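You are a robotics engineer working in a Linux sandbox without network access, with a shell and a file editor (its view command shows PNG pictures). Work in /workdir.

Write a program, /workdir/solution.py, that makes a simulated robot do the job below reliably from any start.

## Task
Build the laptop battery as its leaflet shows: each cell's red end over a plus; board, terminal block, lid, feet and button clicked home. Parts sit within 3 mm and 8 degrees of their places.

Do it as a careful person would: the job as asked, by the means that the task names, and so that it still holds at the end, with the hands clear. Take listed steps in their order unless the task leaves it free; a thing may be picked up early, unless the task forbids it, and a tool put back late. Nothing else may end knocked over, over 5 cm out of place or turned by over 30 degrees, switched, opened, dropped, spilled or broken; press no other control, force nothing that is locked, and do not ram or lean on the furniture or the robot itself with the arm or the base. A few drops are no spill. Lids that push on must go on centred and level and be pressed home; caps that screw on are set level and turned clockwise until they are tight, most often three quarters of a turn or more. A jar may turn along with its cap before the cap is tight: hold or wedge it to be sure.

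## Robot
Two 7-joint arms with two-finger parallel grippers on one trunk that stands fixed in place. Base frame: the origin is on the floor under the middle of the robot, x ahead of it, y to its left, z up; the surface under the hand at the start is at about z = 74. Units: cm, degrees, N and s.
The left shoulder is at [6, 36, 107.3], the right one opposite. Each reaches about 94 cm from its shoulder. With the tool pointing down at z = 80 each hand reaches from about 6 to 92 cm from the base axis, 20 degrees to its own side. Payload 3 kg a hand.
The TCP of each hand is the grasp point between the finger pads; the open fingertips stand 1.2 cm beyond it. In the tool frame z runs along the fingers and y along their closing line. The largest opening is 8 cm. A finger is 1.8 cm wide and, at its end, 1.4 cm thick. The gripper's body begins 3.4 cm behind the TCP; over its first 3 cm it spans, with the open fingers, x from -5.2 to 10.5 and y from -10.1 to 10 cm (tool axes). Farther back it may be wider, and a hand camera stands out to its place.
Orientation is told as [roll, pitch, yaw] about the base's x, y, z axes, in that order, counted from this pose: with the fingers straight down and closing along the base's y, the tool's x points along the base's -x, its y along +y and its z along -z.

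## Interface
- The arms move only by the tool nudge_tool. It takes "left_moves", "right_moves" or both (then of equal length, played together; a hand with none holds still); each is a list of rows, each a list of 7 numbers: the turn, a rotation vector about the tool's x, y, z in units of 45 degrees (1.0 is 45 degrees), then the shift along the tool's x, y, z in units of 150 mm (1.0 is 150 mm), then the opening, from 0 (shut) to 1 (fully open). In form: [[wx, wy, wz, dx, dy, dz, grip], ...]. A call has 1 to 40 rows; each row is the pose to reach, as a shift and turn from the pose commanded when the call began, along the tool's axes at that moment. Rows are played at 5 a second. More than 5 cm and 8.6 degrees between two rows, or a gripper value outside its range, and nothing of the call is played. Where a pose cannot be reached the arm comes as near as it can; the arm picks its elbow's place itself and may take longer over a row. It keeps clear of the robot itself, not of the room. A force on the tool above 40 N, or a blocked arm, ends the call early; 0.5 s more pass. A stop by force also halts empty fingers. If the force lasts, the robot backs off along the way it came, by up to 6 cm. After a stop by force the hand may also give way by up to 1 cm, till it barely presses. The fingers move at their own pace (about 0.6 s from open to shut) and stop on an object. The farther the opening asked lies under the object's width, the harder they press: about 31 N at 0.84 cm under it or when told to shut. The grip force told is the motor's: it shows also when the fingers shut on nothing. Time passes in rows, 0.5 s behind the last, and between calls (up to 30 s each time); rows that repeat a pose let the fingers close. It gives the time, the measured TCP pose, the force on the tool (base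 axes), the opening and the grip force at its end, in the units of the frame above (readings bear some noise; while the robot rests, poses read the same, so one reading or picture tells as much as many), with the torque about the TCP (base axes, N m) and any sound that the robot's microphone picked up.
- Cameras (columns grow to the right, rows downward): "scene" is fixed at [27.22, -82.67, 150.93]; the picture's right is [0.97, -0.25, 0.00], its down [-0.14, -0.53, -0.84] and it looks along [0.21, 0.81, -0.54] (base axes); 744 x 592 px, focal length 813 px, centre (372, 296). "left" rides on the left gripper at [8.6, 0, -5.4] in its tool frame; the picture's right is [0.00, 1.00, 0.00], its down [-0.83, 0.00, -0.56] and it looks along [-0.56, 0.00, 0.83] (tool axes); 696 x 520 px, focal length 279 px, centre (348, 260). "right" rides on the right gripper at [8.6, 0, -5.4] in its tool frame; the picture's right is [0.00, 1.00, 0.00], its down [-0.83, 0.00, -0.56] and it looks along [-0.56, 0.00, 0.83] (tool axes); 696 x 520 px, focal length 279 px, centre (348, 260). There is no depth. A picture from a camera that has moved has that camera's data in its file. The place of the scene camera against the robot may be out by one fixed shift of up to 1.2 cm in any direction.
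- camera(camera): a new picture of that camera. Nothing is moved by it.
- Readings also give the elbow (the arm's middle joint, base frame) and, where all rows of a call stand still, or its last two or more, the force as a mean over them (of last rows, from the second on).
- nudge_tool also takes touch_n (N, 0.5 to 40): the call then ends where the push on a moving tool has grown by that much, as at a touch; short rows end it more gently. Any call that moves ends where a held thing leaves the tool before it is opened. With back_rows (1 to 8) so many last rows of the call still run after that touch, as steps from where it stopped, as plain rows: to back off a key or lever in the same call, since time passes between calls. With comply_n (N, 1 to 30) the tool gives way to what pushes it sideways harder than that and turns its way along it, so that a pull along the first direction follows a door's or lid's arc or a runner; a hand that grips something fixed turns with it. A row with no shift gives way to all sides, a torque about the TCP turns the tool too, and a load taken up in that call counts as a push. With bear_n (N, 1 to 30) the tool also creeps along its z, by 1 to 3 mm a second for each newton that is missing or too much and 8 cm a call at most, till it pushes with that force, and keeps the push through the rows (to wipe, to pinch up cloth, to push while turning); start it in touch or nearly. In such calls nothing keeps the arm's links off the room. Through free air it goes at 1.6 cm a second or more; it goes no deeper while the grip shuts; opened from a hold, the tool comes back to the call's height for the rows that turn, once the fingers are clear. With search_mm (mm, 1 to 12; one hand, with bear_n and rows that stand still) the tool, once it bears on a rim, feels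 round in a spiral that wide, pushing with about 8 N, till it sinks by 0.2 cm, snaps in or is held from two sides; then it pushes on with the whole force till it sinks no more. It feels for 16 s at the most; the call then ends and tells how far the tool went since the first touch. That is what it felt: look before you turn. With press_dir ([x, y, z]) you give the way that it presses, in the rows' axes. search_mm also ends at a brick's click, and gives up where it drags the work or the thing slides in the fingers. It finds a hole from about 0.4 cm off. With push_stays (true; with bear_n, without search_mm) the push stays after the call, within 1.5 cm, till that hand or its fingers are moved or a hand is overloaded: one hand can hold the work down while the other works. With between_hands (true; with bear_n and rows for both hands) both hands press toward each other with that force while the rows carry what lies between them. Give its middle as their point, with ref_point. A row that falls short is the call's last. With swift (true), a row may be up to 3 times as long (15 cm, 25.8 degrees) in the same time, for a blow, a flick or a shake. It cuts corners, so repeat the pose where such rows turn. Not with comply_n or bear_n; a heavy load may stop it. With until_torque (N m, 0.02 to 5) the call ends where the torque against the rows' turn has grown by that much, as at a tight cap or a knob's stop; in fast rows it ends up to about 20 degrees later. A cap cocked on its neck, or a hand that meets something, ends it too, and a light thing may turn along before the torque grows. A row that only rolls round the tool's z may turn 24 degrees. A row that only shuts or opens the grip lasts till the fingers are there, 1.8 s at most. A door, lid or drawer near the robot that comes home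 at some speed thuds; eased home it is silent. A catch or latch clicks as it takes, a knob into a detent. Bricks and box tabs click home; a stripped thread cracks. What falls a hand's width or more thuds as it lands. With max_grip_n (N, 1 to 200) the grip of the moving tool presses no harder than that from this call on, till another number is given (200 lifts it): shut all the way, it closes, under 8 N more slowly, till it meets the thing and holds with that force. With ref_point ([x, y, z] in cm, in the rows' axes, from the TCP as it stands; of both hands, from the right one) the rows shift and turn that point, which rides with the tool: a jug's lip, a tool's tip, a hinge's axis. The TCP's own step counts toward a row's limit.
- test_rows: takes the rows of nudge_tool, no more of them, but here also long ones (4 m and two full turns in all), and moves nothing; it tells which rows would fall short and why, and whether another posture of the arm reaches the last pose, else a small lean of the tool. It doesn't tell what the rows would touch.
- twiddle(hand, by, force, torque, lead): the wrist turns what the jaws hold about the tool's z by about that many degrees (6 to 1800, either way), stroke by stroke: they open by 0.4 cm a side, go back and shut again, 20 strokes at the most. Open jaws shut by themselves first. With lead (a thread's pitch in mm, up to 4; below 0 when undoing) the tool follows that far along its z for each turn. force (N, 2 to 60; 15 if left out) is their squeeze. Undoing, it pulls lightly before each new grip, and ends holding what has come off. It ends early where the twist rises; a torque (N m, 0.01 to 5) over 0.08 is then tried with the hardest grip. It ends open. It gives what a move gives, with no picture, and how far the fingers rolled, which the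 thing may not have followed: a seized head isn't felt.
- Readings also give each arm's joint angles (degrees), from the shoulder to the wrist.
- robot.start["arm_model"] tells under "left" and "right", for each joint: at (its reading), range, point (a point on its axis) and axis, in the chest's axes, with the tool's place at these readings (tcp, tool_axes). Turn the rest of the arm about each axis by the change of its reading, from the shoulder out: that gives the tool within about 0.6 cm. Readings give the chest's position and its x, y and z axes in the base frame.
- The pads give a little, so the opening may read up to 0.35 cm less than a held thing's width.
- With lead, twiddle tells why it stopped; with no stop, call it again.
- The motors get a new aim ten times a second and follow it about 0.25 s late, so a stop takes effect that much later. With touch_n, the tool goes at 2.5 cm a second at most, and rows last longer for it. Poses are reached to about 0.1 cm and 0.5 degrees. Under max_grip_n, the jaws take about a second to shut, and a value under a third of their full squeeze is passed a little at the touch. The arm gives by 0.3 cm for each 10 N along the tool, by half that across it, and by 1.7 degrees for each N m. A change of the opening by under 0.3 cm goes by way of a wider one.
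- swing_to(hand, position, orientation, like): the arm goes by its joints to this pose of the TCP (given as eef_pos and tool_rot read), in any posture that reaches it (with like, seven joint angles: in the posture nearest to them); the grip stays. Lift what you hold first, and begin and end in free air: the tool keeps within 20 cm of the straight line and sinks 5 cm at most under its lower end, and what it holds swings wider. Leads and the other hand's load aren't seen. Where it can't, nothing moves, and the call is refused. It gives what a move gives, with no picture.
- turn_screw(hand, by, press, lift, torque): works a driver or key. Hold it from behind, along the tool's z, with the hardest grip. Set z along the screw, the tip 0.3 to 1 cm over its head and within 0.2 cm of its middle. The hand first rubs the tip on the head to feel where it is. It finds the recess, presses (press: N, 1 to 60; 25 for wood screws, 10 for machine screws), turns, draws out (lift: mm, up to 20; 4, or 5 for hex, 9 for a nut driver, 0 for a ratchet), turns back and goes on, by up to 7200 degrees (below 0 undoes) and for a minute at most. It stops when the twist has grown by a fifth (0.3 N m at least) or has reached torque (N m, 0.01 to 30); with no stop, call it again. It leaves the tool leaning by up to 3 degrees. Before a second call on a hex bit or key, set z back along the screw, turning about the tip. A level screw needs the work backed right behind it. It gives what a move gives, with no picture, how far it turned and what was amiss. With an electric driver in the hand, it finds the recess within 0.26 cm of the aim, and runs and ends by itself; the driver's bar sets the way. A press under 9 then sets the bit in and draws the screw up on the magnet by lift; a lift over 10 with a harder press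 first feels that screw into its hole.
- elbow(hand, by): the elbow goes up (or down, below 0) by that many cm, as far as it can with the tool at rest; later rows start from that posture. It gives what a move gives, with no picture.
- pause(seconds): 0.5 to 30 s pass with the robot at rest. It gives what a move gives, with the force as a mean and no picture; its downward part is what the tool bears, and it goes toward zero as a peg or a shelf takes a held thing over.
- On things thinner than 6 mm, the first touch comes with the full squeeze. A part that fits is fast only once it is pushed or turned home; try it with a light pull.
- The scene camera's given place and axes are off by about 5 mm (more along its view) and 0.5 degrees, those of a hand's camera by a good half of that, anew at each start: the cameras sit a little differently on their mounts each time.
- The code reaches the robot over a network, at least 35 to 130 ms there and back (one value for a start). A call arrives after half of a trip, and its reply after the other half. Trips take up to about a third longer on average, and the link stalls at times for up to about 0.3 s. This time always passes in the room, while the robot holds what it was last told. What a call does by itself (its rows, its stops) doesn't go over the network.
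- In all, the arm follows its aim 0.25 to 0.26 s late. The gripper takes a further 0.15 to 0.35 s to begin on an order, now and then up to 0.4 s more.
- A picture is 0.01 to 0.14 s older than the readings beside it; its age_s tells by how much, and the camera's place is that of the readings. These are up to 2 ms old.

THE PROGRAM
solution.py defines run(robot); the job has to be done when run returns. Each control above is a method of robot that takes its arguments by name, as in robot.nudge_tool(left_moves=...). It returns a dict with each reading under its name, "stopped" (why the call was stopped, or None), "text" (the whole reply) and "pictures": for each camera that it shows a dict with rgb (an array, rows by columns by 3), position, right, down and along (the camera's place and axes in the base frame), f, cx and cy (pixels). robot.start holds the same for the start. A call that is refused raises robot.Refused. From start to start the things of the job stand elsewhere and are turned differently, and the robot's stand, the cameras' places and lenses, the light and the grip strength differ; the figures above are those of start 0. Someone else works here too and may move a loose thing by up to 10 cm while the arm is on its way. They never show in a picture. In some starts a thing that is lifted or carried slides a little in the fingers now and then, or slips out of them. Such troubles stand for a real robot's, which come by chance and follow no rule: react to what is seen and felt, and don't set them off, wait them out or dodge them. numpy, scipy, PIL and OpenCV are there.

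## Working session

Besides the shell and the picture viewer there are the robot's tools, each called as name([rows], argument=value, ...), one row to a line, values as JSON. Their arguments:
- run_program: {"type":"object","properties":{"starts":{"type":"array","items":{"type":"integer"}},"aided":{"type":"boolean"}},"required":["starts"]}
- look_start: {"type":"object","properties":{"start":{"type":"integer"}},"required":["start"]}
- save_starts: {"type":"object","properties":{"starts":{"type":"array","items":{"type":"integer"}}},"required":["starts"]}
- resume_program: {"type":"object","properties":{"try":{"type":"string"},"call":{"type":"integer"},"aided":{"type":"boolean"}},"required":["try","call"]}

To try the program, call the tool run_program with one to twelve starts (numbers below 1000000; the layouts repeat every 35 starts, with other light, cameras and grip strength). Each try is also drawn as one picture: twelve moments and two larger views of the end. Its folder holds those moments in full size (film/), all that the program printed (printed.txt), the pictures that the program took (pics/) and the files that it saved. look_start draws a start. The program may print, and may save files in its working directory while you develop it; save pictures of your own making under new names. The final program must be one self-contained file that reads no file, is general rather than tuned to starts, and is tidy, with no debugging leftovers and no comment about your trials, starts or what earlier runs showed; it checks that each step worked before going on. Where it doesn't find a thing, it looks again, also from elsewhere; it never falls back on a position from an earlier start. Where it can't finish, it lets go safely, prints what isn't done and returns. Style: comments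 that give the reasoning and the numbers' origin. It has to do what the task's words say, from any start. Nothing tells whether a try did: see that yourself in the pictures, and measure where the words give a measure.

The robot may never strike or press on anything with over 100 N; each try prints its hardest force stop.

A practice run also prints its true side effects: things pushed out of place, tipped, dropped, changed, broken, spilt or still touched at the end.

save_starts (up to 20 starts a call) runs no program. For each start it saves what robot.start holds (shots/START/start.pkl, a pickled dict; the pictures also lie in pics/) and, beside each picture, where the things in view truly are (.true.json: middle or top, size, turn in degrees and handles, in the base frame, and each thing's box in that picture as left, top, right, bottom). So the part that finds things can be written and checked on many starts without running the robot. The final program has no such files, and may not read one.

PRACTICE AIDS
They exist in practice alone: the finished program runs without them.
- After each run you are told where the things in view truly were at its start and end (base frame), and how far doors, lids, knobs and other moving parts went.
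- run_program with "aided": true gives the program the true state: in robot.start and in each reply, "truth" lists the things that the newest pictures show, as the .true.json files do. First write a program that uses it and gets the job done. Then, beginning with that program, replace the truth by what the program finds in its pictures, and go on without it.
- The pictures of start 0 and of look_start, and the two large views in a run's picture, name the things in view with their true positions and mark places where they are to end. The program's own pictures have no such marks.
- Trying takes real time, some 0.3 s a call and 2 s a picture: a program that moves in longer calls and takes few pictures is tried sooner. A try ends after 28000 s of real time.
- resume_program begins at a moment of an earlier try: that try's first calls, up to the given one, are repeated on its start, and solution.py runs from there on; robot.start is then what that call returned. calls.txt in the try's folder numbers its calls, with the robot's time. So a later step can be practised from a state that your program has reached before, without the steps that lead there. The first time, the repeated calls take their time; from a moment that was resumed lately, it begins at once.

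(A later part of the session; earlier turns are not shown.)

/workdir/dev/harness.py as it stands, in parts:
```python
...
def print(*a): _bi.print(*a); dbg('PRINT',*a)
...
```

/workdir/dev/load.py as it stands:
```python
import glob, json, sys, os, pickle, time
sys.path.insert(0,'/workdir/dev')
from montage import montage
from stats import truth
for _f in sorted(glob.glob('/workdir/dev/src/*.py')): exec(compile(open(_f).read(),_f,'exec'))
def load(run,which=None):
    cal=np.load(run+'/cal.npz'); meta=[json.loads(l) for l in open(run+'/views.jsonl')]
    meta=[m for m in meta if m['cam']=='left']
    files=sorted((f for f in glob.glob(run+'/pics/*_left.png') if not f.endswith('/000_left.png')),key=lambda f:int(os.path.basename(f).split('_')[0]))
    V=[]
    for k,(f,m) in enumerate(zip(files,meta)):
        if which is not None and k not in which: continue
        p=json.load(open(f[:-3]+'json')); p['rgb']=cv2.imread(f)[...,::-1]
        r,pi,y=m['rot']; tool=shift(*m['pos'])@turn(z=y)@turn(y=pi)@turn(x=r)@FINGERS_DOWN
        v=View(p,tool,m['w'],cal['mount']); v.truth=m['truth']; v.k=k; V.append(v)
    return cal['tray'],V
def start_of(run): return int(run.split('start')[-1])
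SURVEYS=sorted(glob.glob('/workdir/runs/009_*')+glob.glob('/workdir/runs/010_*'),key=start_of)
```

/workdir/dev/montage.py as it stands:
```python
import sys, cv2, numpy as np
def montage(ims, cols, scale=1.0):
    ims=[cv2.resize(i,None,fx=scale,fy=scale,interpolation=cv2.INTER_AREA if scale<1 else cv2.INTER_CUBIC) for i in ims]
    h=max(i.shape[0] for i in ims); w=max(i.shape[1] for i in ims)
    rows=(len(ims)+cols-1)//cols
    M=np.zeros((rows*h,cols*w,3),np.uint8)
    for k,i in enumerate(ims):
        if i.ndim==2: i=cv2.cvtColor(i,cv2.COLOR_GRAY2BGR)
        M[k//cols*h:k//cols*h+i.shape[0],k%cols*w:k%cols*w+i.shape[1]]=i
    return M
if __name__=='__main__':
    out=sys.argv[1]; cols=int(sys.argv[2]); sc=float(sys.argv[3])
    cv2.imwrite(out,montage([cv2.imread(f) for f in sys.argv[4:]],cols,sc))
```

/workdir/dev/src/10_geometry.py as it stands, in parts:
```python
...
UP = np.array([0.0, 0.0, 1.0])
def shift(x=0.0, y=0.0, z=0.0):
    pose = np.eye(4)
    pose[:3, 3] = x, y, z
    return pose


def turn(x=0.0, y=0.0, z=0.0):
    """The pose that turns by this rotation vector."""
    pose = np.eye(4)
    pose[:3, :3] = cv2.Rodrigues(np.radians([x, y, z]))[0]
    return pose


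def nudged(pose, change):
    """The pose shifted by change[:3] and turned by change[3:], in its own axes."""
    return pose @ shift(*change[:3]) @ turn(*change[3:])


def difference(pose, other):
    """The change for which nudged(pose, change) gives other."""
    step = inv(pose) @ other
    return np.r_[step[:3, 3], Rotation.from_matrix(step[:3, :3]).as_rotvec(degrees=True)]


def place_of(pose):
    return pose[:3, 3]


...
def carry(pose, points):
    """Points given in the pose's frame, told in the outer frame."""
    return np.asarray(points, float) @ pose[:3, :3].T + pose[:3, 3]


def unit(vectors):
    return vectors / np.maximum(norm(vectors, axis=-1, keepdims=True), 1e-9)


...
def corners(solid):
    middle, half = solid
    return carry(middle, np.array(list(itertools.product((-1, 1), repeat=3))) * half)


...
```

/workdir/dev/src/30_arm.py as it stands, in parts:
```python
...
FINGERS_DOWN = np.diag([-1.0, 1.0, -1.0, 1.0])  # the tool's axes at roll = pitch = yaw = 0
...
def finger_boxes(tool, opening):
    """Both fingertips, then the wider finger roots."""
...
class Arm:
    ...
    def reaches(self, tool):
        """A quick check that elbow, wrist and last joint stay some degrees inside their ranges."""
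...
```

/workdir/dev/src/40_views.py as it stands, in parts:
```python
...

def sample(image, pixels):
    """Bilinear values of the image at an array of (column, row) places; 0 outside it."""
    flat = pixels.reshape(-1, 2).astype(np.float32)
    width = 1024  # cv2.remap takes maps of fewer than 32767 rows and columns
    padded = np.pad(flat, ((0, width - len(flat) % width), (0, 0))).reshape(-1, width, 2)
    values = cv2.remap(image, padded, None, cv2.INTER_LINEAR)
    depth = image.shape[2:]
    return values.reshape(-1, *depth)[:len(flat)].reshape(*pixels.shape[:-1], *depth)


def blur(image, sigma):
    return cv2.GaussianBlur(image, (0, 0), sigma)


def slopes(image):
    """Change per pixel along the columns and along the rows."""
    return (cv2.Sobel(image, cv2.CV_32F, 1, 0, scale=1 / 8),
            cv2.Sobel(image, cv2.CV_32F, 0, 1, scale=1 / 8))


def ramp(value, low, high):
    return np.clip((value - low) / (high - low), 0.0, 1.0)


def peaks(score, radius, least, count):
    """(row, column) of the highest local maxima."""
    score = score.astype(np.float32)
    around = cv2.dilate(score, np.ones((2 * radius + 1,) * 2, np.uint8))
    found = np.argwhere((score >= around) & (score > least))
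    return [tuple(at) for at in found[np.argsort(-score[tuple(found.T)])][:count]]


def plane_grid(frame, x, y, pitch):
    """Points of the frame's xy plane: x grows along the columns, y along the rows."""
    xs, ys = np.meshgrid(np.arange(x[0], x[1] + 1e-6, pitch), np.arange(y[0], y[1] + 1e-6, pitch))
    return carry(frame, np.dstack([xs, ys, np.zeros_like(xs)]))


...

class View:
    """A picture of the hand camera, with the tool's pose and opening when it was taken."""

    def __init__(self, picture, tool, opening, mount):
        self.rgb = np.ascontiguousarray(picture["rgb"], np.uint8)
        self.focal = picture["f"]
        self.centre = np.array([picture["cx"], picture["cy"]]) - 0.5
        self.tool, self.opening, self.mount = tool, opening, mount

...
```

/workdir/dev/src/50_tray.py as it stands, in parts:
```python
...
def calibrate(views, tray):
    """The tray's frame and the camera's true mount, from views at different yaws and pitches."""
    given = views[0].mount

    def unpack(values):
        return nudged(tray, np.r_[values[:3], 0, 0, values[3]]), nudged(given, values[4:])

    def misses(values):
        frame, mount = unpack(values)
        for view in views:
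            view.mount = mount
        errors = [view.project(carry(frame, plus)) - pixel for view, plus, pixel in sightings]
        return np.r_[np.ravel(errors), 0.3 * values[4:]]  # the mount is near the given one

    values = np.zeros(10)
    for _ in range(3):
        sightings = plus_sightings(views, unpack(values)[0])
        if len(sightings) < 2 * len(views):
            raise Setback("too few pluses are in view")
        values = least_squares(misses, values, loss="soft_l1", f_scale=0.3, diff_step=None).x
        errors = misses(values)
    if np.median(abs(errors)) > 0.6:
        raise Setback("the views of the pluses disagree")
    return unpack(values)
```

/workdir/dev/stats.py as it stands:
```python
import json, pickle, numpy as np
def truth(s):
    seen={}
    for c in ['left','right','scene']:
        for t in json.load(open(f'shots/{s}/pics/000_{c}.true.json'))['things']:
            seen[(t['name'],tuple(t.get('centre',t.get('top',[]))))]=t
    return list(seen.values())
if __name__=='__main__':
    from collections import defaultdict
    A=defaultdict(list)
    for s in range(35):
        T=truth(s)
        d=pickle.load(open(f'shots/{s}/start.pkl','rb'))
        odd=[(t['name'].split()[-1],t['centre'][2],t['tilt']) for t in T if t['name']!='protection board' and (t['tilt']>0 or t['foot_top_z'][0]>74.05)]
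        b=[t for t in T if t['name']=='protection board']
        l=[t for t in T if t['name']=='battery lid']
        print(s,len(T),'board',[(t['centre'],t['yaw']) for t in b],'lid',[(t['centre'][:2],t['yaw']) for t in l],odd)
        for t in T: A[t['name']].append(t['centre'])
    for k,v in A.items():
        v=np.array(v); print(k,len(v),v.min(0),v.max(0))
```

```bash
cd /workdir && python -c "
exec(open('dev/load.py').read())
S=pickle.load(open('runs/008_start0/shots.pkl','rb'))
def c(i,x,y,w=160,h=130): return (255*(S[i]['rgb'][y-h//2:y+h//2,x-w//2:x+w//2,::-1]/255.)**0.55).astype(np.uint8)
ims=[c(1,345,345),c(11,345,370),c(21,345,345),c(26,345,345),c(51,345,370),c(56,345,390),c(71,345,375),c(75,345,295,80,65)]
ims[-1]=cv2.resize(ims[-1],None,fx=2,fy=2,interpolation=cv2.INTER_CUBIC)
cv2.imwrite('out/a.png',montage(ims,4,2.6))
S=pickle.load(open('runs/005_start0/shots.pkl','rb'))
print(' '.join('%d:%s'%(i,s['tag']) for i,s in enumerate(S)))
tray,V=load('runs/010_start17')
ims=[V[k].rgb[...,::-1] for k in (0,6,7,17)]
cv2.imwrite('out/b.png',montage(ims,2,1))
"
```

```text
0:cal 1:cal 2:cal 3:cal 4:cal 5:cal 6:cal 7:cal 8:cal 9:endA 10:endA 11:endA 12:endA 13:endA 14:endA 15:endB 16:endB 17:endB 18:lidB 19:lidB 20:lidB 21:lidB 22:lidA 23:lidA 24:lidA 25:lidA 26:board 27:board 28:board 29:plate 30:plate 31:plate 32:button 33:button 34:button 35:block 36:block 37:block 38:foot 39:foot 40:foot
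```

View /workdir/out/a.png

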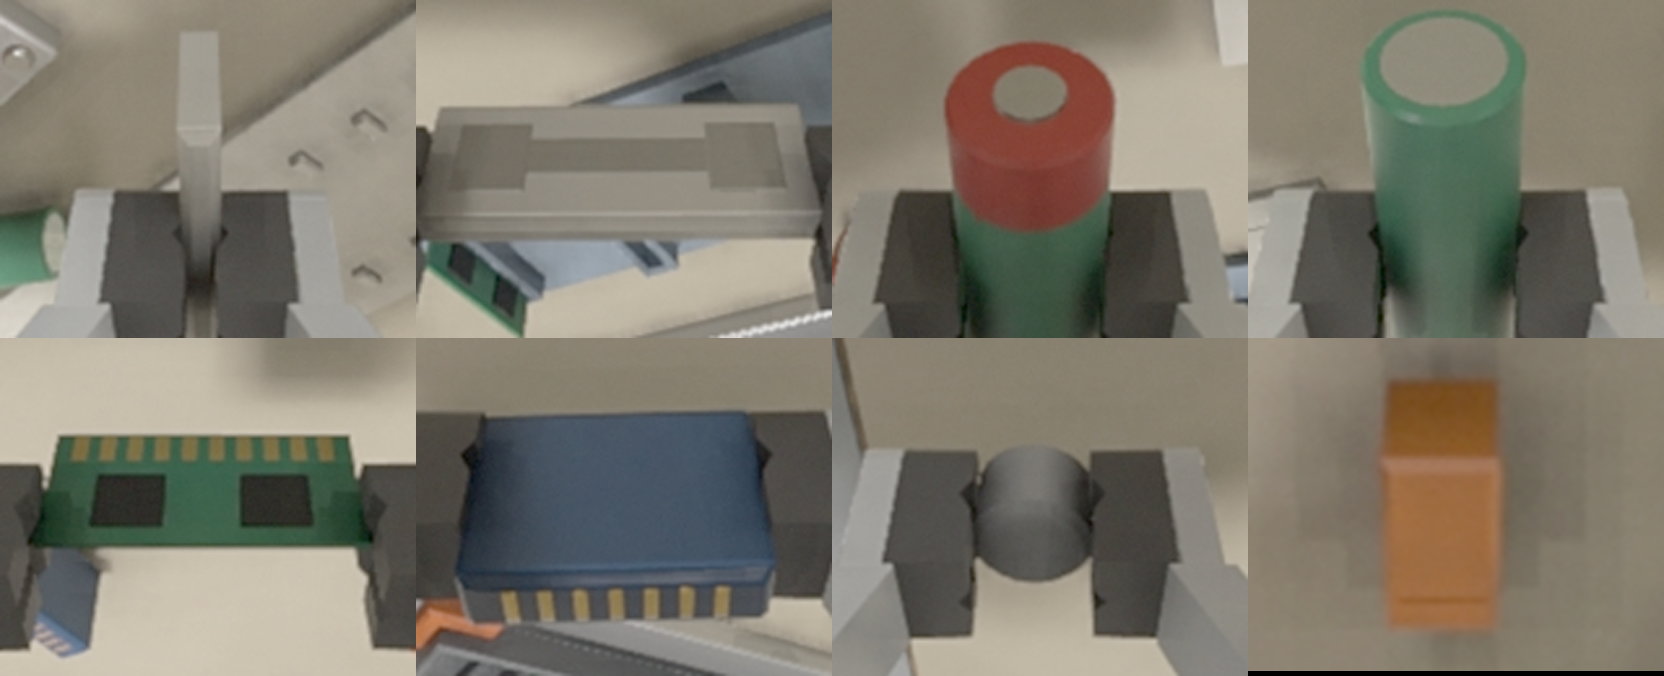

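View /workdir/out/b.png

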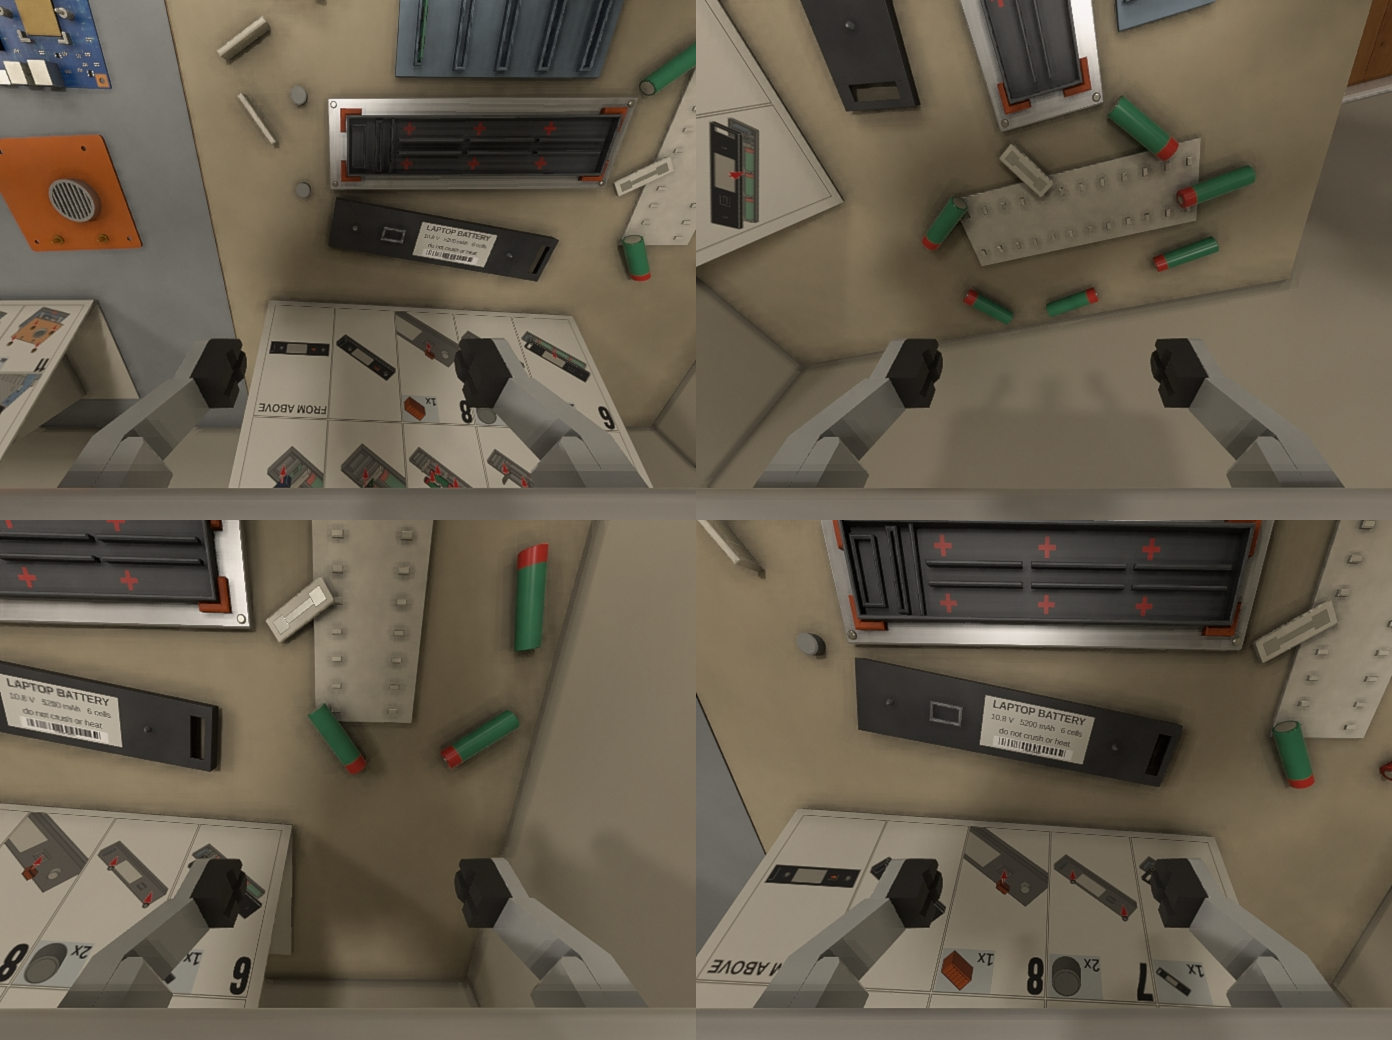

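```bash
cd /workdir && cat > dev/src/20_kinds.py <<'E'
# ---------------------------------------------------------------------------
# What the things look like. Sizes and marks were measured in close pictures;
# each frame sits at the thing's middle, with z up as it is built in.
# ---------------------------------------------------------------------------

# Tints: log(red / green) and log(blue / green), counted from those of the table top.
GREEN, RED, ORANGE, GOLD = (-0.62, -0.12), (0.95, 0.0), (0.55, -0.55), (0.15, -0.45)
BLUE, PALE_BLUE, GREY, WHITE = (-0.3, 0.4), (-0.18, 0.25), (-0.07, 0.13), (-0.04, 0.06)

UPRIGHT = np.eye(4)
HALF_TURNS = (UPRIGHT, turn(z=180))
ALL_HALF_TURNS = HALF_TURNS + (turn(x=180), turn(y=180))
TOPPLED = (turn(y=90), turn(y=-90))


def rectangle(x, y):
    return np.array([(x[0], y[0]), (x[1], y[0]), (x[1], y[1]), (x[0], y[1])], float)


def circle(radius):
    angles = np.linspace(0, 2 * np.pi, 32, endpoint=False)
    return radius * np.c_[np.cos(angles), np.sin(angles)]


def sides_of(outline, height):
    """Start, end and outward normal of each side of a counter-clockwise outline."""
    points = np.c_[outline, np.full(len(outline), height)]
    return [(a, b, unit(np.cross(b - a, UP))) for a, b in zip(points, np.roll(points, -1, 0))]


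# An edge is (start, end, normal of one face, normal of the other, whether it shows as a line
# also where it is not part of the silhouette).
def prism(outline, height):
    sides = sides_of(outline, -height / 2)
    edges = [(a, b, out, -UP, True) for a, b, out in sides]
    edges += [(a, b, out, UP, True) for a, b, out in sides_of(outline, height / 2)]
    return edges + [(a, a + height * UP, out, sides[i - 1][2], len(outline) == 4)
                    for i, (a, _, out) in enumerate(sides)]


def cuboid(x, y, z):
    return prism(rectangle((-x / 2, x / 2), (-y / 2, y / 2)), z)


def drawn(outline, height):
    """A mark on the upper face."""
    return [(a, b, UP, UP, True) for a, b, _ in sides_of(outline, height)]


def band(outline, height):
    """A line around the sides."""
    return [(a, b, out, out, True) for a, b, out in sides_of(outline, height)]


def turned(edges, *turns):
    return [(*carry(pose, edge[:4]), edge[4]) for pose in turns for edge in edges]


@dataclass(eq=False)
class Kind:
    name: str
    size: tuple
    tints: tuple
    edges: list
    postures: tuple = (UPRIGHT,)  # how it can rest, the usual way first
    twins: tuple = HALF_TURNS     # turns after which it fits its place just as well
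    axis: int = None              # the axis of a round thing

    @cached_property
    def half(self):
        return np.array(self.size) / 2

    @cached_property
    def dots(self):
        """Points along the edges: place, direction, the two faces' normals, whether always shown."""
        spacing = 0.1 + max(self.size) / 50
        dots = []
        for a, b, one, other, line in self.edges:
            count = max(1, round(norm(b - a) / spacing))
            dots += [(a + (b - a) * (i + 0.5) / count, unit(b - a), (one, other), line)
                     for i in range(count)]
        return [np.array(column) for column in zip(*dots)]

    @cached_property
    def core(self):
        """Points well inside it, which any view sees in its tints."""
        return np.array(list(itertools.product((-0.6, -0.2, 0.2, 0.6), repeat=3))) * self.half

    def likeness(self, tones):
        """1 for its own tints, falling to 0; strong tints vary more with the light."""
        return np.max([np.exp(-0.5 * ((tones[..., 1:] - tint) ** 2).sum(-1)
                              / (0.05 + 0.3 * norm(tint)) ** 2) for tint in self.tints], axis=0)

    def extent(self, pose, direction=UP):
        """How far it reaches from its middle along this direction."""
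        share = abs(direction @ pose[:3, :3]) * self.half
        if self.axis is None:
            return share.sum()
        return share[self.axis] + norm(np.delete(share, self.axis))


NICKEL = [(0.6, -2.25), (0.6, -1.15), (0.3, -1.15), (0.3, 1.15), (0.6, 1.15), (0.6, 2.25)]
NICKEL = np.r_[NICKEL, np.negative(NICKEL)]
LID_TOP = 0.65
PINS, SOCKET, WINDOW, LABEL = (-10.8, 8.4), -6.2, 12.4, (-3.2, 6.0)  # along the lid

PLATE = Kind("contact plate", (0.48, 5.2, 1.9), (WHITE,),
             cuboid(0.46, 5.2, 1.9) + turned(drawn(NICKEL, 0.24), *TOPPLED),
             (UPRIGHT, turn(y=90)), ALL_HALF_TURNS)
CELL = Kind("cell", (6.5, 1.8, 1.8), (GREEN, RED),
            turned(prism(circle(0.9), 6.45) + band(circle(0.9), 2.1), turn(y=90)),
            twins=(UPRIGHT,), axis=0)
BOARD = Kind("board", (0.16, 4.4, 1.8), (GREEN,), cuboid(0.16, 4.4, 1.8), (UPRIGHT, turn(y=90)))
BLOCK = Kind("terminal block", (1.0, 3.6, 2.4), (BLUE,), cuboid(1.0, 3.6, 2.4),
             (UPRIGHT, turn(y=90)))
LID = Kind("lid", (27.2, 5.8, 1.3), (GREY,),
           cuboid(27.2, 5.8, 1.3) + drawn(rectangle(LABEL, (-2.1, 2.1)), LID_TOP), twins=(UPRIGHT,))
FOOT = Kind("foot", (1.6, 1.6, 1.0), (GREY,), prism(circle(0.8), 1.0), (UPRIGHT, turn(y=90)),
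            (UPRIGHT,), axis=2)
BUTTON = Kind("button", (2.0, 1.0, 1.3), (ORANGE,), cuboid(2.0, 1.0, 1.3), (UPRIGHT, turn(x=90)))
STAND = Kind("board stand", (20.0, 7.0, 0.5), (PALE_BLUE,), cuboid(20.0, 7.0, 0.5))
REST = Kind("cell rest", (8.4, 24.0, 0.3), (WHITE,), cuboid(8.4, 24.0, 0.3))


E
python - <<'E'
import re
p='/workdir/dev/src/40_views.py'
s=open(p).read()
s=s[:s.index('class View:')]+'''def tones_of(rgb):
    """Log brightness, log(red / green), log(blue / green): a shadow changes only the first."""
    return np.log(rgb + 8) @ OPPONENT


def behind(eye, points, solids):
    """Which of the points one of these boxes hides from the eye."""
    hidden = np.zeros(len(points), bool)
    for middle, half in solids:
        start = carry(inv(middle), eye)
        rays = carry(inv(middle), points) - start + 1e-9
        near, far = (-half - start) / rays, (half - start) / rays
        enters, leaves = np.minimum(near, far).max(1), np.maximum(near, far).min(1)
        hidden |= (enters < leaves) & (enters < 1) & (leaves > 0)
    return hidden


@dataclass
class Camera:
    mount: np.ndarray      # its pose in the tool's frame
    table_tone: float = 0.0


class View:
    """A picture of the hand camera, with the tool's pose and opening when it was taken."""

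    def __init__(self, picture, tool, opening, camera):
        self.rgb = blur(np.array(picture["rgb"], np.float32), 0.6)
        self.focal = picture["f"]
        self.centre = np.array([picture["cx"], picture["cy"]]) - 0.5
        self.tool, self.camera = tool, camera
        self.fingers = finger_boxes(tool, opening)

    @property
    def eye(self):
        return place_of(self.tool @ self.camera.mount)

    def project(self, points):
        local = carry(inv(self.tool @ self.camera.mount), points)
        return local[..., :2] / np.maximum(local[..., 2:], 0.01) * self.focal + self.centre

    @cached_property
    def framed(self):
        mask = np.zeros(self.rgb.shape[:2], np.uint8)
        mask[6:-44, 6:-6] = 1  # the gripper's body can fill the last rows
        return mask

    @cached_property
    def unhidden(self):
        """1 where the hand's own fingers are not in the way."""
        mask = self.framed.copy()
        for solid in self.fingers:
            outline = cv2.convexHull(self.project(corners(solid)).round().astype(np.int32))
            cv2.fillConvexPoly(mask, outline, 0)
        return cv2.erode(mask, np.ones((7, 7), np.uint8))

    def shows(self, points):
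        return sample(self.unhidden, self.project(points)) > 0

    def sees(self, points, screens=()):
        """Like shows, but exact also between the fingers, and with other boxes in the way."""
        return (sample(self.framed, self.project(points)) > 0) & ~behind(
            self.eye, points, [*self.fingers, *screens])

    def rgb_at(self, points):
        return sample(self.rgb, self.project(points))

    def tones_at(self, points):
        return tones_of(self.rgb_at(points)) - self.camera.table_tone


'''
s=s.replace('''def sample(image''','''OPPONENT = np.array([[0.25, 1, 0], [0.5, -1, -1], [0.25, 0, 1]], np.float32)


def sample(image''',1)
open(p,'w').write(s)
p='/workdir/dev/src/50_tray.py'
s=open(p).read()
s=s.replace('''    """The tray's frame and the camera's true mount, from views at different yaws and pitches."""
    given = views[0].mount
''','''    """Set the camera's true mount from views at several yaws and pitches; return the tray's frame."""
    camera = views[0].camera
    given = camera.mount
''').replace('''        frame, mount = unpack(values)
        for view in views:
            view.mount = mount
''','''        frame, camera.mount = unpack(values)
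''').replace('''    return unpack(values)

''','''    return unpack(values)[0]


def table_tone(views, tray):
    """The commonest tone around the tray, by mean shift from its yellower half."""
    points = plane_grid(tray, (-30, 30), (-20, 15), 0.5).reshape(-1, 3)
    tones = np.concatenate([tones_of(view.rgb_at(points))[view.shows(points)] for view in views])
    tone = np.median(tones[tones[:, 2] < np.median(tones[:, 2])], axis=0)
    for _ in range(5):
        tone = tones[norm((tones - tone)[:, 1:], axis=1) < 0.04].mean(0)
    return tone

''')
open(p,'w').write(s)
p='/workdir/dev/load.py'
s=open(p).read()
s=s.replace("    V=[]\n","    V=[]; cam=Camera(cal['mount'])\n").replace("m['w'],cal['mount'])","m['w'],cam); v.raw=np.ascontiguousarray(p['rgb'][...,::-1])").replace("    return cal['tray'],V","    cam.table_tone=cal['tone'] if 'tone' in cal else table_tone(V[:6],cal['tray'])\n    return cal['tray'],V")
s+='''
KINDS={'cell':CELL,'plate':PLATE,'board':BOARD,'block':BLOCK,'lid':LID,'foot':FOOT,'button':BUTTON}
def true_pose(t):
    k=KINDS[t['name'].split()[-1]]; P=shift(*t['centre'])@turn(z=t['yaw'])
    if k is LID: P=P@shift(z=-0.25)
    return k,P
def overlay(v,kind,pose,r=None,size=200,gam=0.7,others=()):
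    c=v.project(place_of(pose)); r=r or max(25,1.25*abs(v.project(corners((pose,kind.half)))-c).max()); sc=size/2/r
    M=np.array([[sc,0,size/2-sc*c[0]],[0,sc,size/2-sc*c[1]]])
    im=cv2.warpAffine(v.raw,M,(size,size),flags=cv2.INTER_CUBIC); im=(255*(im/255.)**gam).astype(np.uint8)
    for P,col in [(o,(255,255,0)) for o in others]+[(pose,(255,0,255))]:
        for q in v.project(carry(P,outline_in(v,kind,P,())[0])):
            q=(M@np.r_[q,1]).round().astype(int)
            if 0<=q.min() and q.max()<size: im[q[1],q[0]]=col
    return im
def old_shots(r):
    S=pickle.load(open(f'runs/{r}_start0/shots.pkl','rb')); tray,V=load('runs/009_start0',range(6)); out=[]
    for p in S:
        m=p['reading']; r_,pi,y=m['left_tool_rot']; tool=shift(*m['left_eef_pos'])@turn(z=y)@turn(y=pi)@turn(x=r_)@FINGERS_DOWN
        v=View(p,tool,m['left_width'],V[0].camera); v.raw=np.ascontiguousarray(p['rgb'][...,::-1]); v.tag=p['tag']; v.truth=p['reply'].get('truth'); out.append(v)
    return tray,out
'''
open(p,'w').write(s)
E
cat > dev/src/60_fitting.py <<'E'
# ---------------------------------------------------------------------------
# Fitting a thing's edges to one or more views
# ---------------------------------------------------------------------------

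FAINT = 0.02           # change per pixel that half counts as an edge: five times the grain
TAP = 0.5              # pixels between the samples across an edge
DOTS_PER_CLUE = 5.0    # neighbouring dots err alike, so this many count as one measurement


@dataclass(eq=False)
class Part:
    kind: Kind
    pose: np.ndarray
    support: float = 0.0   # share of its edges that the views show
    tint: float = 0.0      # how well its colour agrees

    @property
    def place(self):
        return place_of(self.pose)

    @property
    def solid(self):
        return self.pose, self.kind.half

    @property
    def score(self):
        return self.support * ramp(self.tint, 0.05, 0.45)


def outline_in(view, kind, pose, screens):
    """The dots that this view sees: place, direction along and across the edge, weight, whether
    on the silhouette (there `across` points outward). All in the thing's own frame."""
    points, along, faces, line = kind.dots
    rays = unit(carry(inv(pose), view.eye) - points)
    facing = np.einsum("nfi,ni->nf", faces, rays) > 0
    rim = facing[:, 0] != facing[:, 1]
    shown = rim | (line & facing.all(1))
    shown[shown] = view.sees(carry(pose, points[shown]), screens)
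    across = np.cross(along, rays)
    across *= np.where((across * faces.sum(1)).sum(1) < 0, -1, 1)[:, None]
    return points[shown], along[shown], unit(across[shown]), norm(across[shown], axis=1), rim[shown]


def edge_evidence(view, kind, pose, screens, taps):
    """For each dot: how edge-like the picture is at these pixel offsets across it, how those
    offsets change with the pose, the offset of its middle tap, and its weight."""
    points, along, across, weight, rim = outline_in(view, kind, pose, screens)
    moved = view.project(carry(pose, points + 0.01 * across)) - view.project(carry(pose, points))
    pixel = 0.01 / norm(moved, axis=1, keepdims=True)
    # Staggering the taps lets their rounding average out over the dots.
    stagger = (np.arange(len(points)) * 0.618 % 1 - 0.5) * TAP
    line = points[:, None] + (stagger[:, None] + taps)[..., None] * (across * pixel)[:, None]
    one, other = (view.rgb_at(carry(pose, line + side * (along * pixel)[:, None])) for side in (-1, 1))
    rgb = (one + other) / 2
    level = rgb.mean(-1) + 8
    step = norm(np.gradient(rgb, TAP, axis=1) @ OPPONENT, axis=-1)
    askew = norm((one - other) / 2 @ OPPONENT, axis=-1)
    evidence = np.maximum(step ** 2 - 3 * askew ** 2, 0) / (step ** 2 + (FAINT * level) ** 2)
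    evidence *= (step > np.roll(step, 1, 1)) & (step >= np.roll(step, -1, 1))
    # On the silhouette, the thing's tint has to lie on the inner side.
    like = kind.likeness(tones_of(rgb) - view.camera.table_tone)
    inner, outer = np.roll(like, 3, 1), np.roll(like, -4, 1)
    evidence[rim] *= (0.3 + 0.7 * ramp(inner - 0.5 * outer, 0.0, 0.4))[rim]
    evidence[:, :4] = evidence[:, -4:] = 0
    slope = np.c_[across, np.radians(np.cross(points, across))] / pixel
    return evidence, slope, stagger, weight


def fit(kind, guess, views, slack, screens=(), reaches=(12, 8, 5)):
    """The part near this pose whose edges agree best with the views.

    `slack` is how far off the guess may be: a matrix that turns six standard normal numbers into
    a change of pose. Many such changes slide towards the nearest edges, and the best one wins;
    each round looks for edges within its reach, in pixels.
    """
    random = np.random.default_rng(0)
    best, support = np.zeros(6), 0.0
    for reach in reaches:
        pose = nudged(guess, slack @ best)
        taps = np.arange(-reach, reach + TAP / 2, TAP)
        found = [edge_evidence(view, kind, pose, screens, taps) for view in views]
        evidence, slope, stagger, weight = (np.concatenate(column) for column in zip(*found))
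        if weight.sum() < 12:
            return Part(kind, pose)
        slope = slope @ slack
        tries = best + random.normal(size=(2 + (reach - 5) * 12, 6)) * (reach - 5) / (reaches[0] - 4)
        tries[0] = best

        def at(table):
            index = np.rint(((tries - best) @ slope.T - stagger + reach) / TAP).astype(int)
            return table[np.arange(len(table)), np.clip(index, 0, len(taps) - 1)]

        for width in (reach / 6, 0.8):
            near = np.exp(-0.5 * ((taps[:, None] - taps) / width) ** 2)
            mass = evidence @ near + 1e-6
            pull = (evidence * taps) @ near / mass + (stagger + slope @ best)[:, None]
            for _ in range(5):
                trust = at(mass / (mass + 0.2)) * weight / (DOTS_PER_CLUE * (width / 2) ** 2)
                normal = (trust[:, None] * slope.T) @ slope + np.eye(6)
                tries = np.linalg.solve(normal, ((trust * at(pull)) @ slope)[..., None])[..., 0]
        agreement = np.minimum(at(mass), 1) @ weight
        winner = np.argmax(agreement / DOTS_PER_CLUE - (tries ** 2).sum(1) / 8)
        best, support = tries[winner], agreement[winner] / weight.sum()
    pose = nudged(guess, slack @ best)
    return Part(kind, pose, support, np.mean(kind.likeness(tones_on(views, pose, kind.core, screens))))


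def tones_on(views, pose, points, screens=()):
    """The tones in which the views see these points of a thing (the table's, if none does)."""
    points = carry(pose, points)
    tones = np.concatenate([view.tones_at(points)[view.sees(points, screens)] for view in views])
    return tones if len(tones) else np.zeros((1, 3))


def lying_slack(kind, pose, aside, up, lean, yaw):
    """Slack for a thing at rest, given along and about the level and upright axes."""
    slack = np.kron(np.eye(2), pose[:3, :3].T) * [aside, aside, up, lean, lean, yaw]
    if kind.axis is not None:
        slack[3 + kind.axis] = 0
    return slack


E
cat > dev/t_fit0.py <<'E'
exec(open('dev/load.py').read())
tray,S=old_shots('005'); T=truth(0); ims=[]
for tag in ('board','plate','button','block','foot'):
    V=[v for v in S if v.tag==tag]
    c=[true_pose(t) for t in T if t['name'].endswith(tag)]
    k,P=min(c,key=lambda kp:sum(norm(v.eye-place_of(kp[1])) for v in V))
    t0=time.time(); p=fit(k,P,V,lying_slack(k,P,.2,.2,3,4))
    print(tag,difference(P,p.pose).round(2),round(p.support,2),round(p.tint,2),round(time.time()-t0,2))
    ims+=[overlay(v,k,p.pose,size=270) for v in V]
cv2.imwrite('out/a.png',montage(ims,6))
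E
python dev/t_fit0.py
```

```text
board [ 0.02 -0.02 -0.02 -0.09 -0.54 -0.08] 0.6 0.6 0.03
plate [ 0.01 -0.04  0.03 -1.4  -2.77  1.22] 0.02 0.27 0.04
button [ 0.01  0.03 -0.05 -0.58  1.65 -0.36] 0.72 0.95 0.03
block [-0.06 -0.03 -0.2   0.49  2.69 -0.51] 0.68 0.7 0.03
foot [ 0.06 -0.04 -0.14 -1.36 -1.12  0.  ] 0.7 0.93 0.02
```

View /workdir/out/a.png

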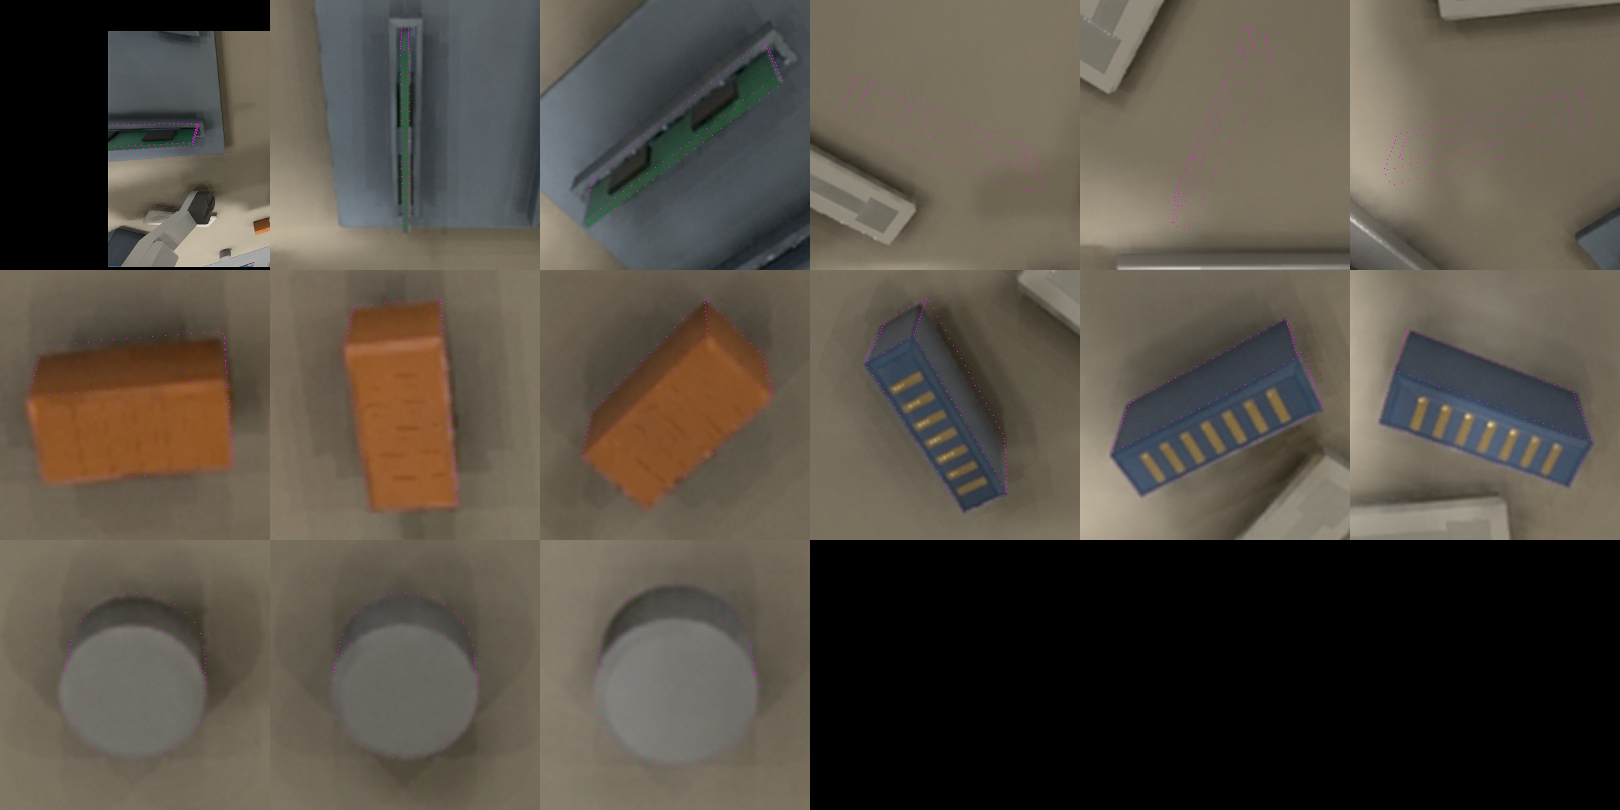

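```bash
cd /workdir && cat > dev/t_dim.py <<'E'
exec(open('dev/load.py').read())
from collections import defaultdict
# residual offsets of edges at the true height, regressed on the six faces
R=defaultdict(list); E=defaultdict(list)
def collect(k,P,V,key):
    p=fit(k,P,V,lying_slack(k,P,.1,0,0,1))
    if p.support<0.3: return
    q=fit(k,P,V,lying_slack(k,P,.2,.2,4,3)); E[key].append(np.r_[place_of(q.pose)-place_of(P),difference(P,q.pose)[3:],q.support,q.tint])
    taps=np.arange(-5,5.1,TAP)
    for v in V:
        pts,al,ac,w,rim=outline_in(v,k,p.pose,())
        if not len(pts): continue
        ev,sl,st,w=edge_evidence(v,k,p.pose,(),taps); pix=1/norm(sl[:,:3],axis=1)
        e=ev*np.exp(-taps**2/2/1.5**2); ok=e.max(1)>0.25; d=(taps[e.argmax(1)]+st)*pix
        for i in np.flatnonzero(ok): R[key].append(np.r_[pts[i],al[i],ac[i],rim[i],d[i]])
for run in SURVEYS:
    tray,V=load(run); s=start_of(run)
    for t in truth(s):
        k,P=true_pose(t)
        if t['tilt']>0 or (t['foot_top_z'][0]>74.05 and k is not BOARD): continue
        c=place_of(P); vs=sorted([v for v in V if v.shows(c[None])[0]],key=lambda v:norm(v.eye-c))[:5]
        if k is not BOARD: P[2,3]=tray[2,3]+k.half[2]
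        collect(k,P,vs,k.name)
tray,S=old_shots('005'); tray,S8=old_shots('008')
for t in truth(0):
    k,P=true_pose(t); c=place_of(P)
    if t['tilt']: continue
    vs=[v for v in S if norm(v.eye-c)<18 and v.shows(c[None])[0]]
    if vs: collect(k,P,vs,k.name+' close')
np.set_printoptions(precision=3,suppress=True,linewidth=170)
for key in sorted(R):
    r=np.array(R[key]); k=[k for k in KINDS.values() if key.startswith(k.name)][0]
    e=np.array(E[key]); print(key,len(e),'\n  mean',e.mean(0),'\n  std ',e.std(0),'min',e[:,6:].min(0))
    rr=r[r[:,9]>0]; p=rr[:,:3]/k.half; a=rr[:,6:9]
    A=np.c_[np.maximum(p,0)*a,np.minimum(p,0)*a]
    print('  grow +xyz -xyz',np.linalg.solve(A.T@A+np.eye(6),A.T@rr[:,10]))
    if k is CELL:
        m=(r[:,9]==0)&(abs(r[:,0]-2.1)<.01); print('  band',np.sum(r[m,10]*r[m,6])/np.sum(r[m,6]**2))
    if k is LID:
        for x in LABEL: m=(abs(r[:,0]-x)<.01)&(abs(r[:,1])<2.2); print('  label',x,np.sum(r[m,10]*r[m,6])/np.sum(r[m,6]**2))
        for y in (-2.1,2.1): m=(abs(r[:,1]-y)<.01)&(abs(r[:,0])<7); print('  label y',y,np.sum(r[m,10]*r[m,7])/np.sum(r[m,7]**2))
E
python dev/t_dim.py
```

```text
board 13 
  mean [ 0.013 -0.028 -0.012  0.021 -0.92  -0.088  0.558  0.466] 
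  std  [0.033 0.071 0.049 0.425 3.997 0.232 0.054 0.053] min [0.463 0.372]
  grow +xyz -xyz [ 0.004 -0.024 -0.029  0.004 -0.004 -0.044]
board close 1 
  mean [-0.003 -0.013 -0.019  0.01  -0.09   0.019  0.563  0.497] 
  std  [0. 0. 0. 0. 0. 0. 0. 0.] min [0.563 0.497]
  grow +xyz -xyz [-0.004 -0.004 -0.017  0.007 -0.007  0.028]
button 13 
  mean [-0.003  0.003 -0.031  0.044 -0.183 -0.361  0.606  0.901] 
  std  [0.035 0.04  0.024 2.601 0.775 0.412 0.048 0.04 ] min [0.54  0.831]
  grow +xyz -xyz [-0.018 -0.02  -0.031 -0.022 -0.019 -0.092]
button close 1 
  mean [-0.011 -0.051 -0.047  0.95   0.62  -0.31   0.584  0.933] 
  std  [0. 0. 0. 0. 0. 0. 0. 0.] min [0.584 0.933]
  grow +xyz -xyz [-0.019  0.004 -0.035  0.002 -0.017 -0.1  ]
cell 59 
  mean [-0.002  0.014  0.013  0.    -0.062  0.102  0.698  0.87 ] 
  std  [0.053 0.037 0.036 0.    0.359 0.382 0.05  0.041] min [0.545 0.78 ]
  grow +xyz -xyz [-0.054 -0.009 -0.003 -0.026 -0.011 -0.033]
  band 0.02138644625048062
cell close 1 
  mean [-0.026 -0.013  0.014  0.     1.319  0.899  0.699  0.954] 
  std  [0. 0. 0. 0. 0. 0. 0. 0.] min [0.699 0.954]
  grow +xyz -xyz [-0.028  0.009 -0.025 -0.023 -0.002 -0.048]
  band 0.02734381394169559
contact plate 42 
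  mean [ 0.018 -0.005 -0.081 -0.011  0.143 -0.071  0.608  0.778] 
  std  [0.043 0.057 0.049 0.875 3.345 0.338 0.059 0.084] min [0.515 0.597]
  grow +xyz -xyz [-0.013 -0.016 -0.045 -0.009 -0.012 -0.056]
contact plate close 2 
  mean [-0.037  0.14  -0.137 -0.626 -1.367 -0.379  0.597  0.452] 
  std  [0.016 0.135 0.055 0.676 3.294 0.306 0.022 0.048] min [0.575 0.404]
  grow +xyz -xyz [-0.018 -0.001 -0.023  0.011 -0.005 -0.069]
foot 26 
  mean [ 0.003 -0.011 -0.071  0.231  0.442  0.     0.655  0.914] 
  std  [0.038 0.031 0.023 1.352 1.217 0.    0.055 0.037] min [0.52  0.818]
  grow +xyz -xyz [-0.023 -0.013 -0.06  -0.02  -0.026 -0.023]
foot close 2 
  mean [ 0.015 -0.001 -0.125 -0.479 -0.495 -0.     0.645  0.918] 
  std  [0.032 0.033 0.002 0.282 0.697 0.    0.009 0.014] min [0.635 0.905]
  grow +xyz -xyz [ 0.004 -0.017 -0.097 -0.009  0.003  0.011]
lid 13 
  mean [ 0.03  -0.009 -0.049  0.05  -0.014  0.037  0.733  0.914] 
  std  [0.031 0.037 0.023 0.147 0.098 0.277 0.057 0.019] min [0.587 0.884]
  grow +xyz -xyz [-0.022 -0.013 -0.027 -0.028 -0.007 -0.05 ]
  label -3.2 -0.020907433576358676
  label 6.0 0.02098541906509694
  label y -2.1 -0.018496582175759453
  label y 2.1 0.025784457721119425
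lid close 1 
  mean [-0.012 -0.008 -0.036 -0.029 -0.09   0.348  0.743  0.91 ] 
  std  [0. 0. 0. 0. 0. 0. 0. 0.] min [0.743 0.91 ]
  grow +xyz -xyz [-0.014  0.002 -0.051 -0.024 -0.015 -0.005]
  label -3.2 -0.015017356422986006
  label 6.0 0.013520607796110721
  label y -2.1 -0.004519655622735762
  label y 2.1 0.0216112107118869
terminal block 13 
  mean [ 0.006 -0.003 -0.029  0.145 -0.064 -0.095  0.565  0.642] 
  std  [0.038 0.039 0.044 0.91  1.913 0.421 0.062 0.065] min [0.445 0.55 ]
  grow +xyz -xyz [-0.013 -0.026 -0.07  -0.008 -0.025 -0.11 ]
terminal block close 1 
  mean [ 0.005  0.067 -0.138 -0.13   2.18  -0.678  0.567  0.741] 
  std  [0. 0. 0. 0. 0. 0. 0. 0.] min [0.567 0.741]
  grow +xyz -xyz [-0.012 -0.008 -0.111 -0.01  -0.019 -0.07 ]
```

```bash
cd /workdir && python - <<'E'
p='/workdir/dev/src/20_kinds.py'
s=open(p).read()
s=s.replace('cuboid(0.46, 5.2, 1.9)','cuboid(0.44, 5.17, 1.8)').replace('prism(circle(0.9), 6.45) + band(circle(0.9), 2.1)','prism(circle(0.89), 6.38) + band(circle(0.89), 2.13)')
s=s.replace('cuboid(1.0, 3.6, 2.4),\n','cuboid(0.98, 3.56, 2.24),\n').replace('prism(circle(0.8), 1.0)','prism(circle(0.79), 0.92)').replace('(ORANGE,), cuboid(2.0, 1.0, 1.3)','(ORANGE,), cuboid(1.97, 0.98, 1.2)').replace('cuboid(27.2, 5.8, 1.3) +','cuboid(27.16, 5.78, 1.25) +')
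open(p,'w').write(s)
E
cat > dev/src/65_search.py <<'E'
# ---------------------------------------------------------------------------
# Searching the table
# ---------------------------------------------------------------------------

class Chart:
    """A level plane as several views show it together; each point mostly from right above."""

    def __init__(self, views, frame, x, y, pitch):
        self.origin, self.pitch = frame @ shift(x[0], y[0]), pitch
        grid = plane_grid(frame, x, y, pitch)
        total = np.zeros((*grid.shape[:2], 6), np.float32)
        for view in views:
            tones = view.tones_at(grid).astype(np.float32)
            dx, dy = slopes(tones)
            power = (dx ** 2 + dy ** 2).sum(-1) + FAINT ** 2
            # Twice an edge's angle, so that dark to light counts the same as light to dark.
            grain = [(dx ** 2 - dy ** 2).sum(-1) / power, 2 * (dx * dy).sum(-1) / power]
            distance = norm(grid - view.eye, axis=-1)
            weight = view.shows(grid) * ((view.eye[2] - grid[..., 2]) / distance) ** 10 / distance
            total += np.dstack([tones, *grain, np.ones_like(power)]) * weight[..., None]
        mean = total / (total[..., 5:] + 1e-12)
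        self.tones, self.seen = mean[..., :3], total[..., 5] > 1e-5
        self.grain = blur(mean[..., 3:5], 0.8)

    def places(self, pixels):
        return carry(self.origin, np.c_[np.asarray(pixels) * self.pitch, np.zeros(len(pixels))])


def top_outline(kind, posture):
    """Height, points and their normals' angles of the outline seen from above, as four sides."""
    x, y, z = abs(posture[:3, :3]) @ kind.half
    if kind.axis is not None and abs(posture[2, kind.axis]) > 0.5:
        points = circle(x).reshape(4, 8, 2)
        return 2 * z, points, np.arctan2(points[..., 1], points[..., 0])
    share = np.linspace(0.1, 0.9, 8)[:, None]
    points = [(a + (b - a) * share)[:, :2] for a, b, _ in sides_of(rectangle((-x, x), (-y, y)), 0)]
    angles = np.radians([[-90], [0], [90], [180]]) * np.ones(8)
    return 2 * z if kind.axis is None else z, np.array(points), angles


def guesses(chart, kind, posture, count, allowed):
    """Poses at which the chart shows this kind's tint inside its outline, the likeliest first."""
    height, outline, normals = top_outline(kind, posture)
    like = (kind.likeness(chart.tones) * chart.seen).astype(np.float32)
    spots = np.argwhere(blur(like, 2)[::2, ::2] > 0.15)[:, ::-1] * 2
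    spots = spots[allowed(chart.places(spots))]
    best, best_yaw = np.zeros((2, *like.shape), np.float32)
    step = min(15.0, np.degrees(2.5 * chart.pitch / max(kind.half)))
    for yaw in np.arange(0.0, 180.0, step) if len(spots) else ():
        spin = turn(z=yaw)[:2, :2].T / chart.pitch
        doubled = 2 * (normals + np.radians(yaw))
        grain = sample(chart.grain, spots[:, None, None].astype(np.float32) + np.float32(outline @ spin))
        sides = np.einsum("nsij,sij->ns", grain, np.float32(np.dstack([np.cos(doubled), np.sin(doubled)]))) / 8
        inside = sample(like, spots[:, None] + 0.6 * outline[:, 1::5].reshape(-1, 2) @ spin).mean(1)
        score = (sides.mean(1) + sides.min(1)) / 2 * ramp(inside, 0.05, 0.5)
        better = score > best[spots[:, 1], spots[:, 0]]
        at = spots[better, 1], spots[better, 0]
        best[at], best_yaw[at] = score[better], yaw
    return [chart.origin @ shift(column * chart.pitch, row * chart.pitch, kind.extent(posture) - height)
            @ turn(z=best_yaw[row, column]) @ posture for row, column in peaks(best, 6, 0.08, count)], [best[a] for a in peaks(best, 6, 0.08, count)]


E
cat > dev/t_chart.py <<'E'
exec(open('dev/load.py').read())
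tray,V=load('runs/010_start17')
t0=time.time(); c=Chart(V,tray@shift(z=0.4),(-46,36),(-27,30),0.1); print(time.time()-t0)
T=c.tones; g=T[...,0]-(T[...,1]+T[...,2])/4
im=np.clip(np.exp(np.dstack([g+2*T[...,2],g,g+2*T[...,1]]))*150,0,255).astype(np.uint8)
G=c.grain; hsv=np.dstack([(np.degrees(np.arctan2(G[...,1],G[...,0]))%360)/2,np.full(G.shape[:2],255),norm(G,axis=-1)*255]).astype(np.uint8)
im=np.ascontiguousarray(np.hstack([im,cv2.cvtColor(hsv,cv2.COLOR_HSV2BGR)])[::-1])
for u in range(-45,36,5): cv2.putText(im,str(u),((u+46)*10-8,12),0,.35,(0,255,255),1); im[14:22,(u+46)*10]=(0,255,255)
for v in range(-25,30,5): cv2.putText(im,str(v),(10,(30-v)*10+3),0,.35,(0,255,255),1); im[(30-v)*10,:8]=(0,255,255)
cv2.imwrite('out/a.png',im)
E
python dev/t_chart.py
```

```text
1.406127691268921
```

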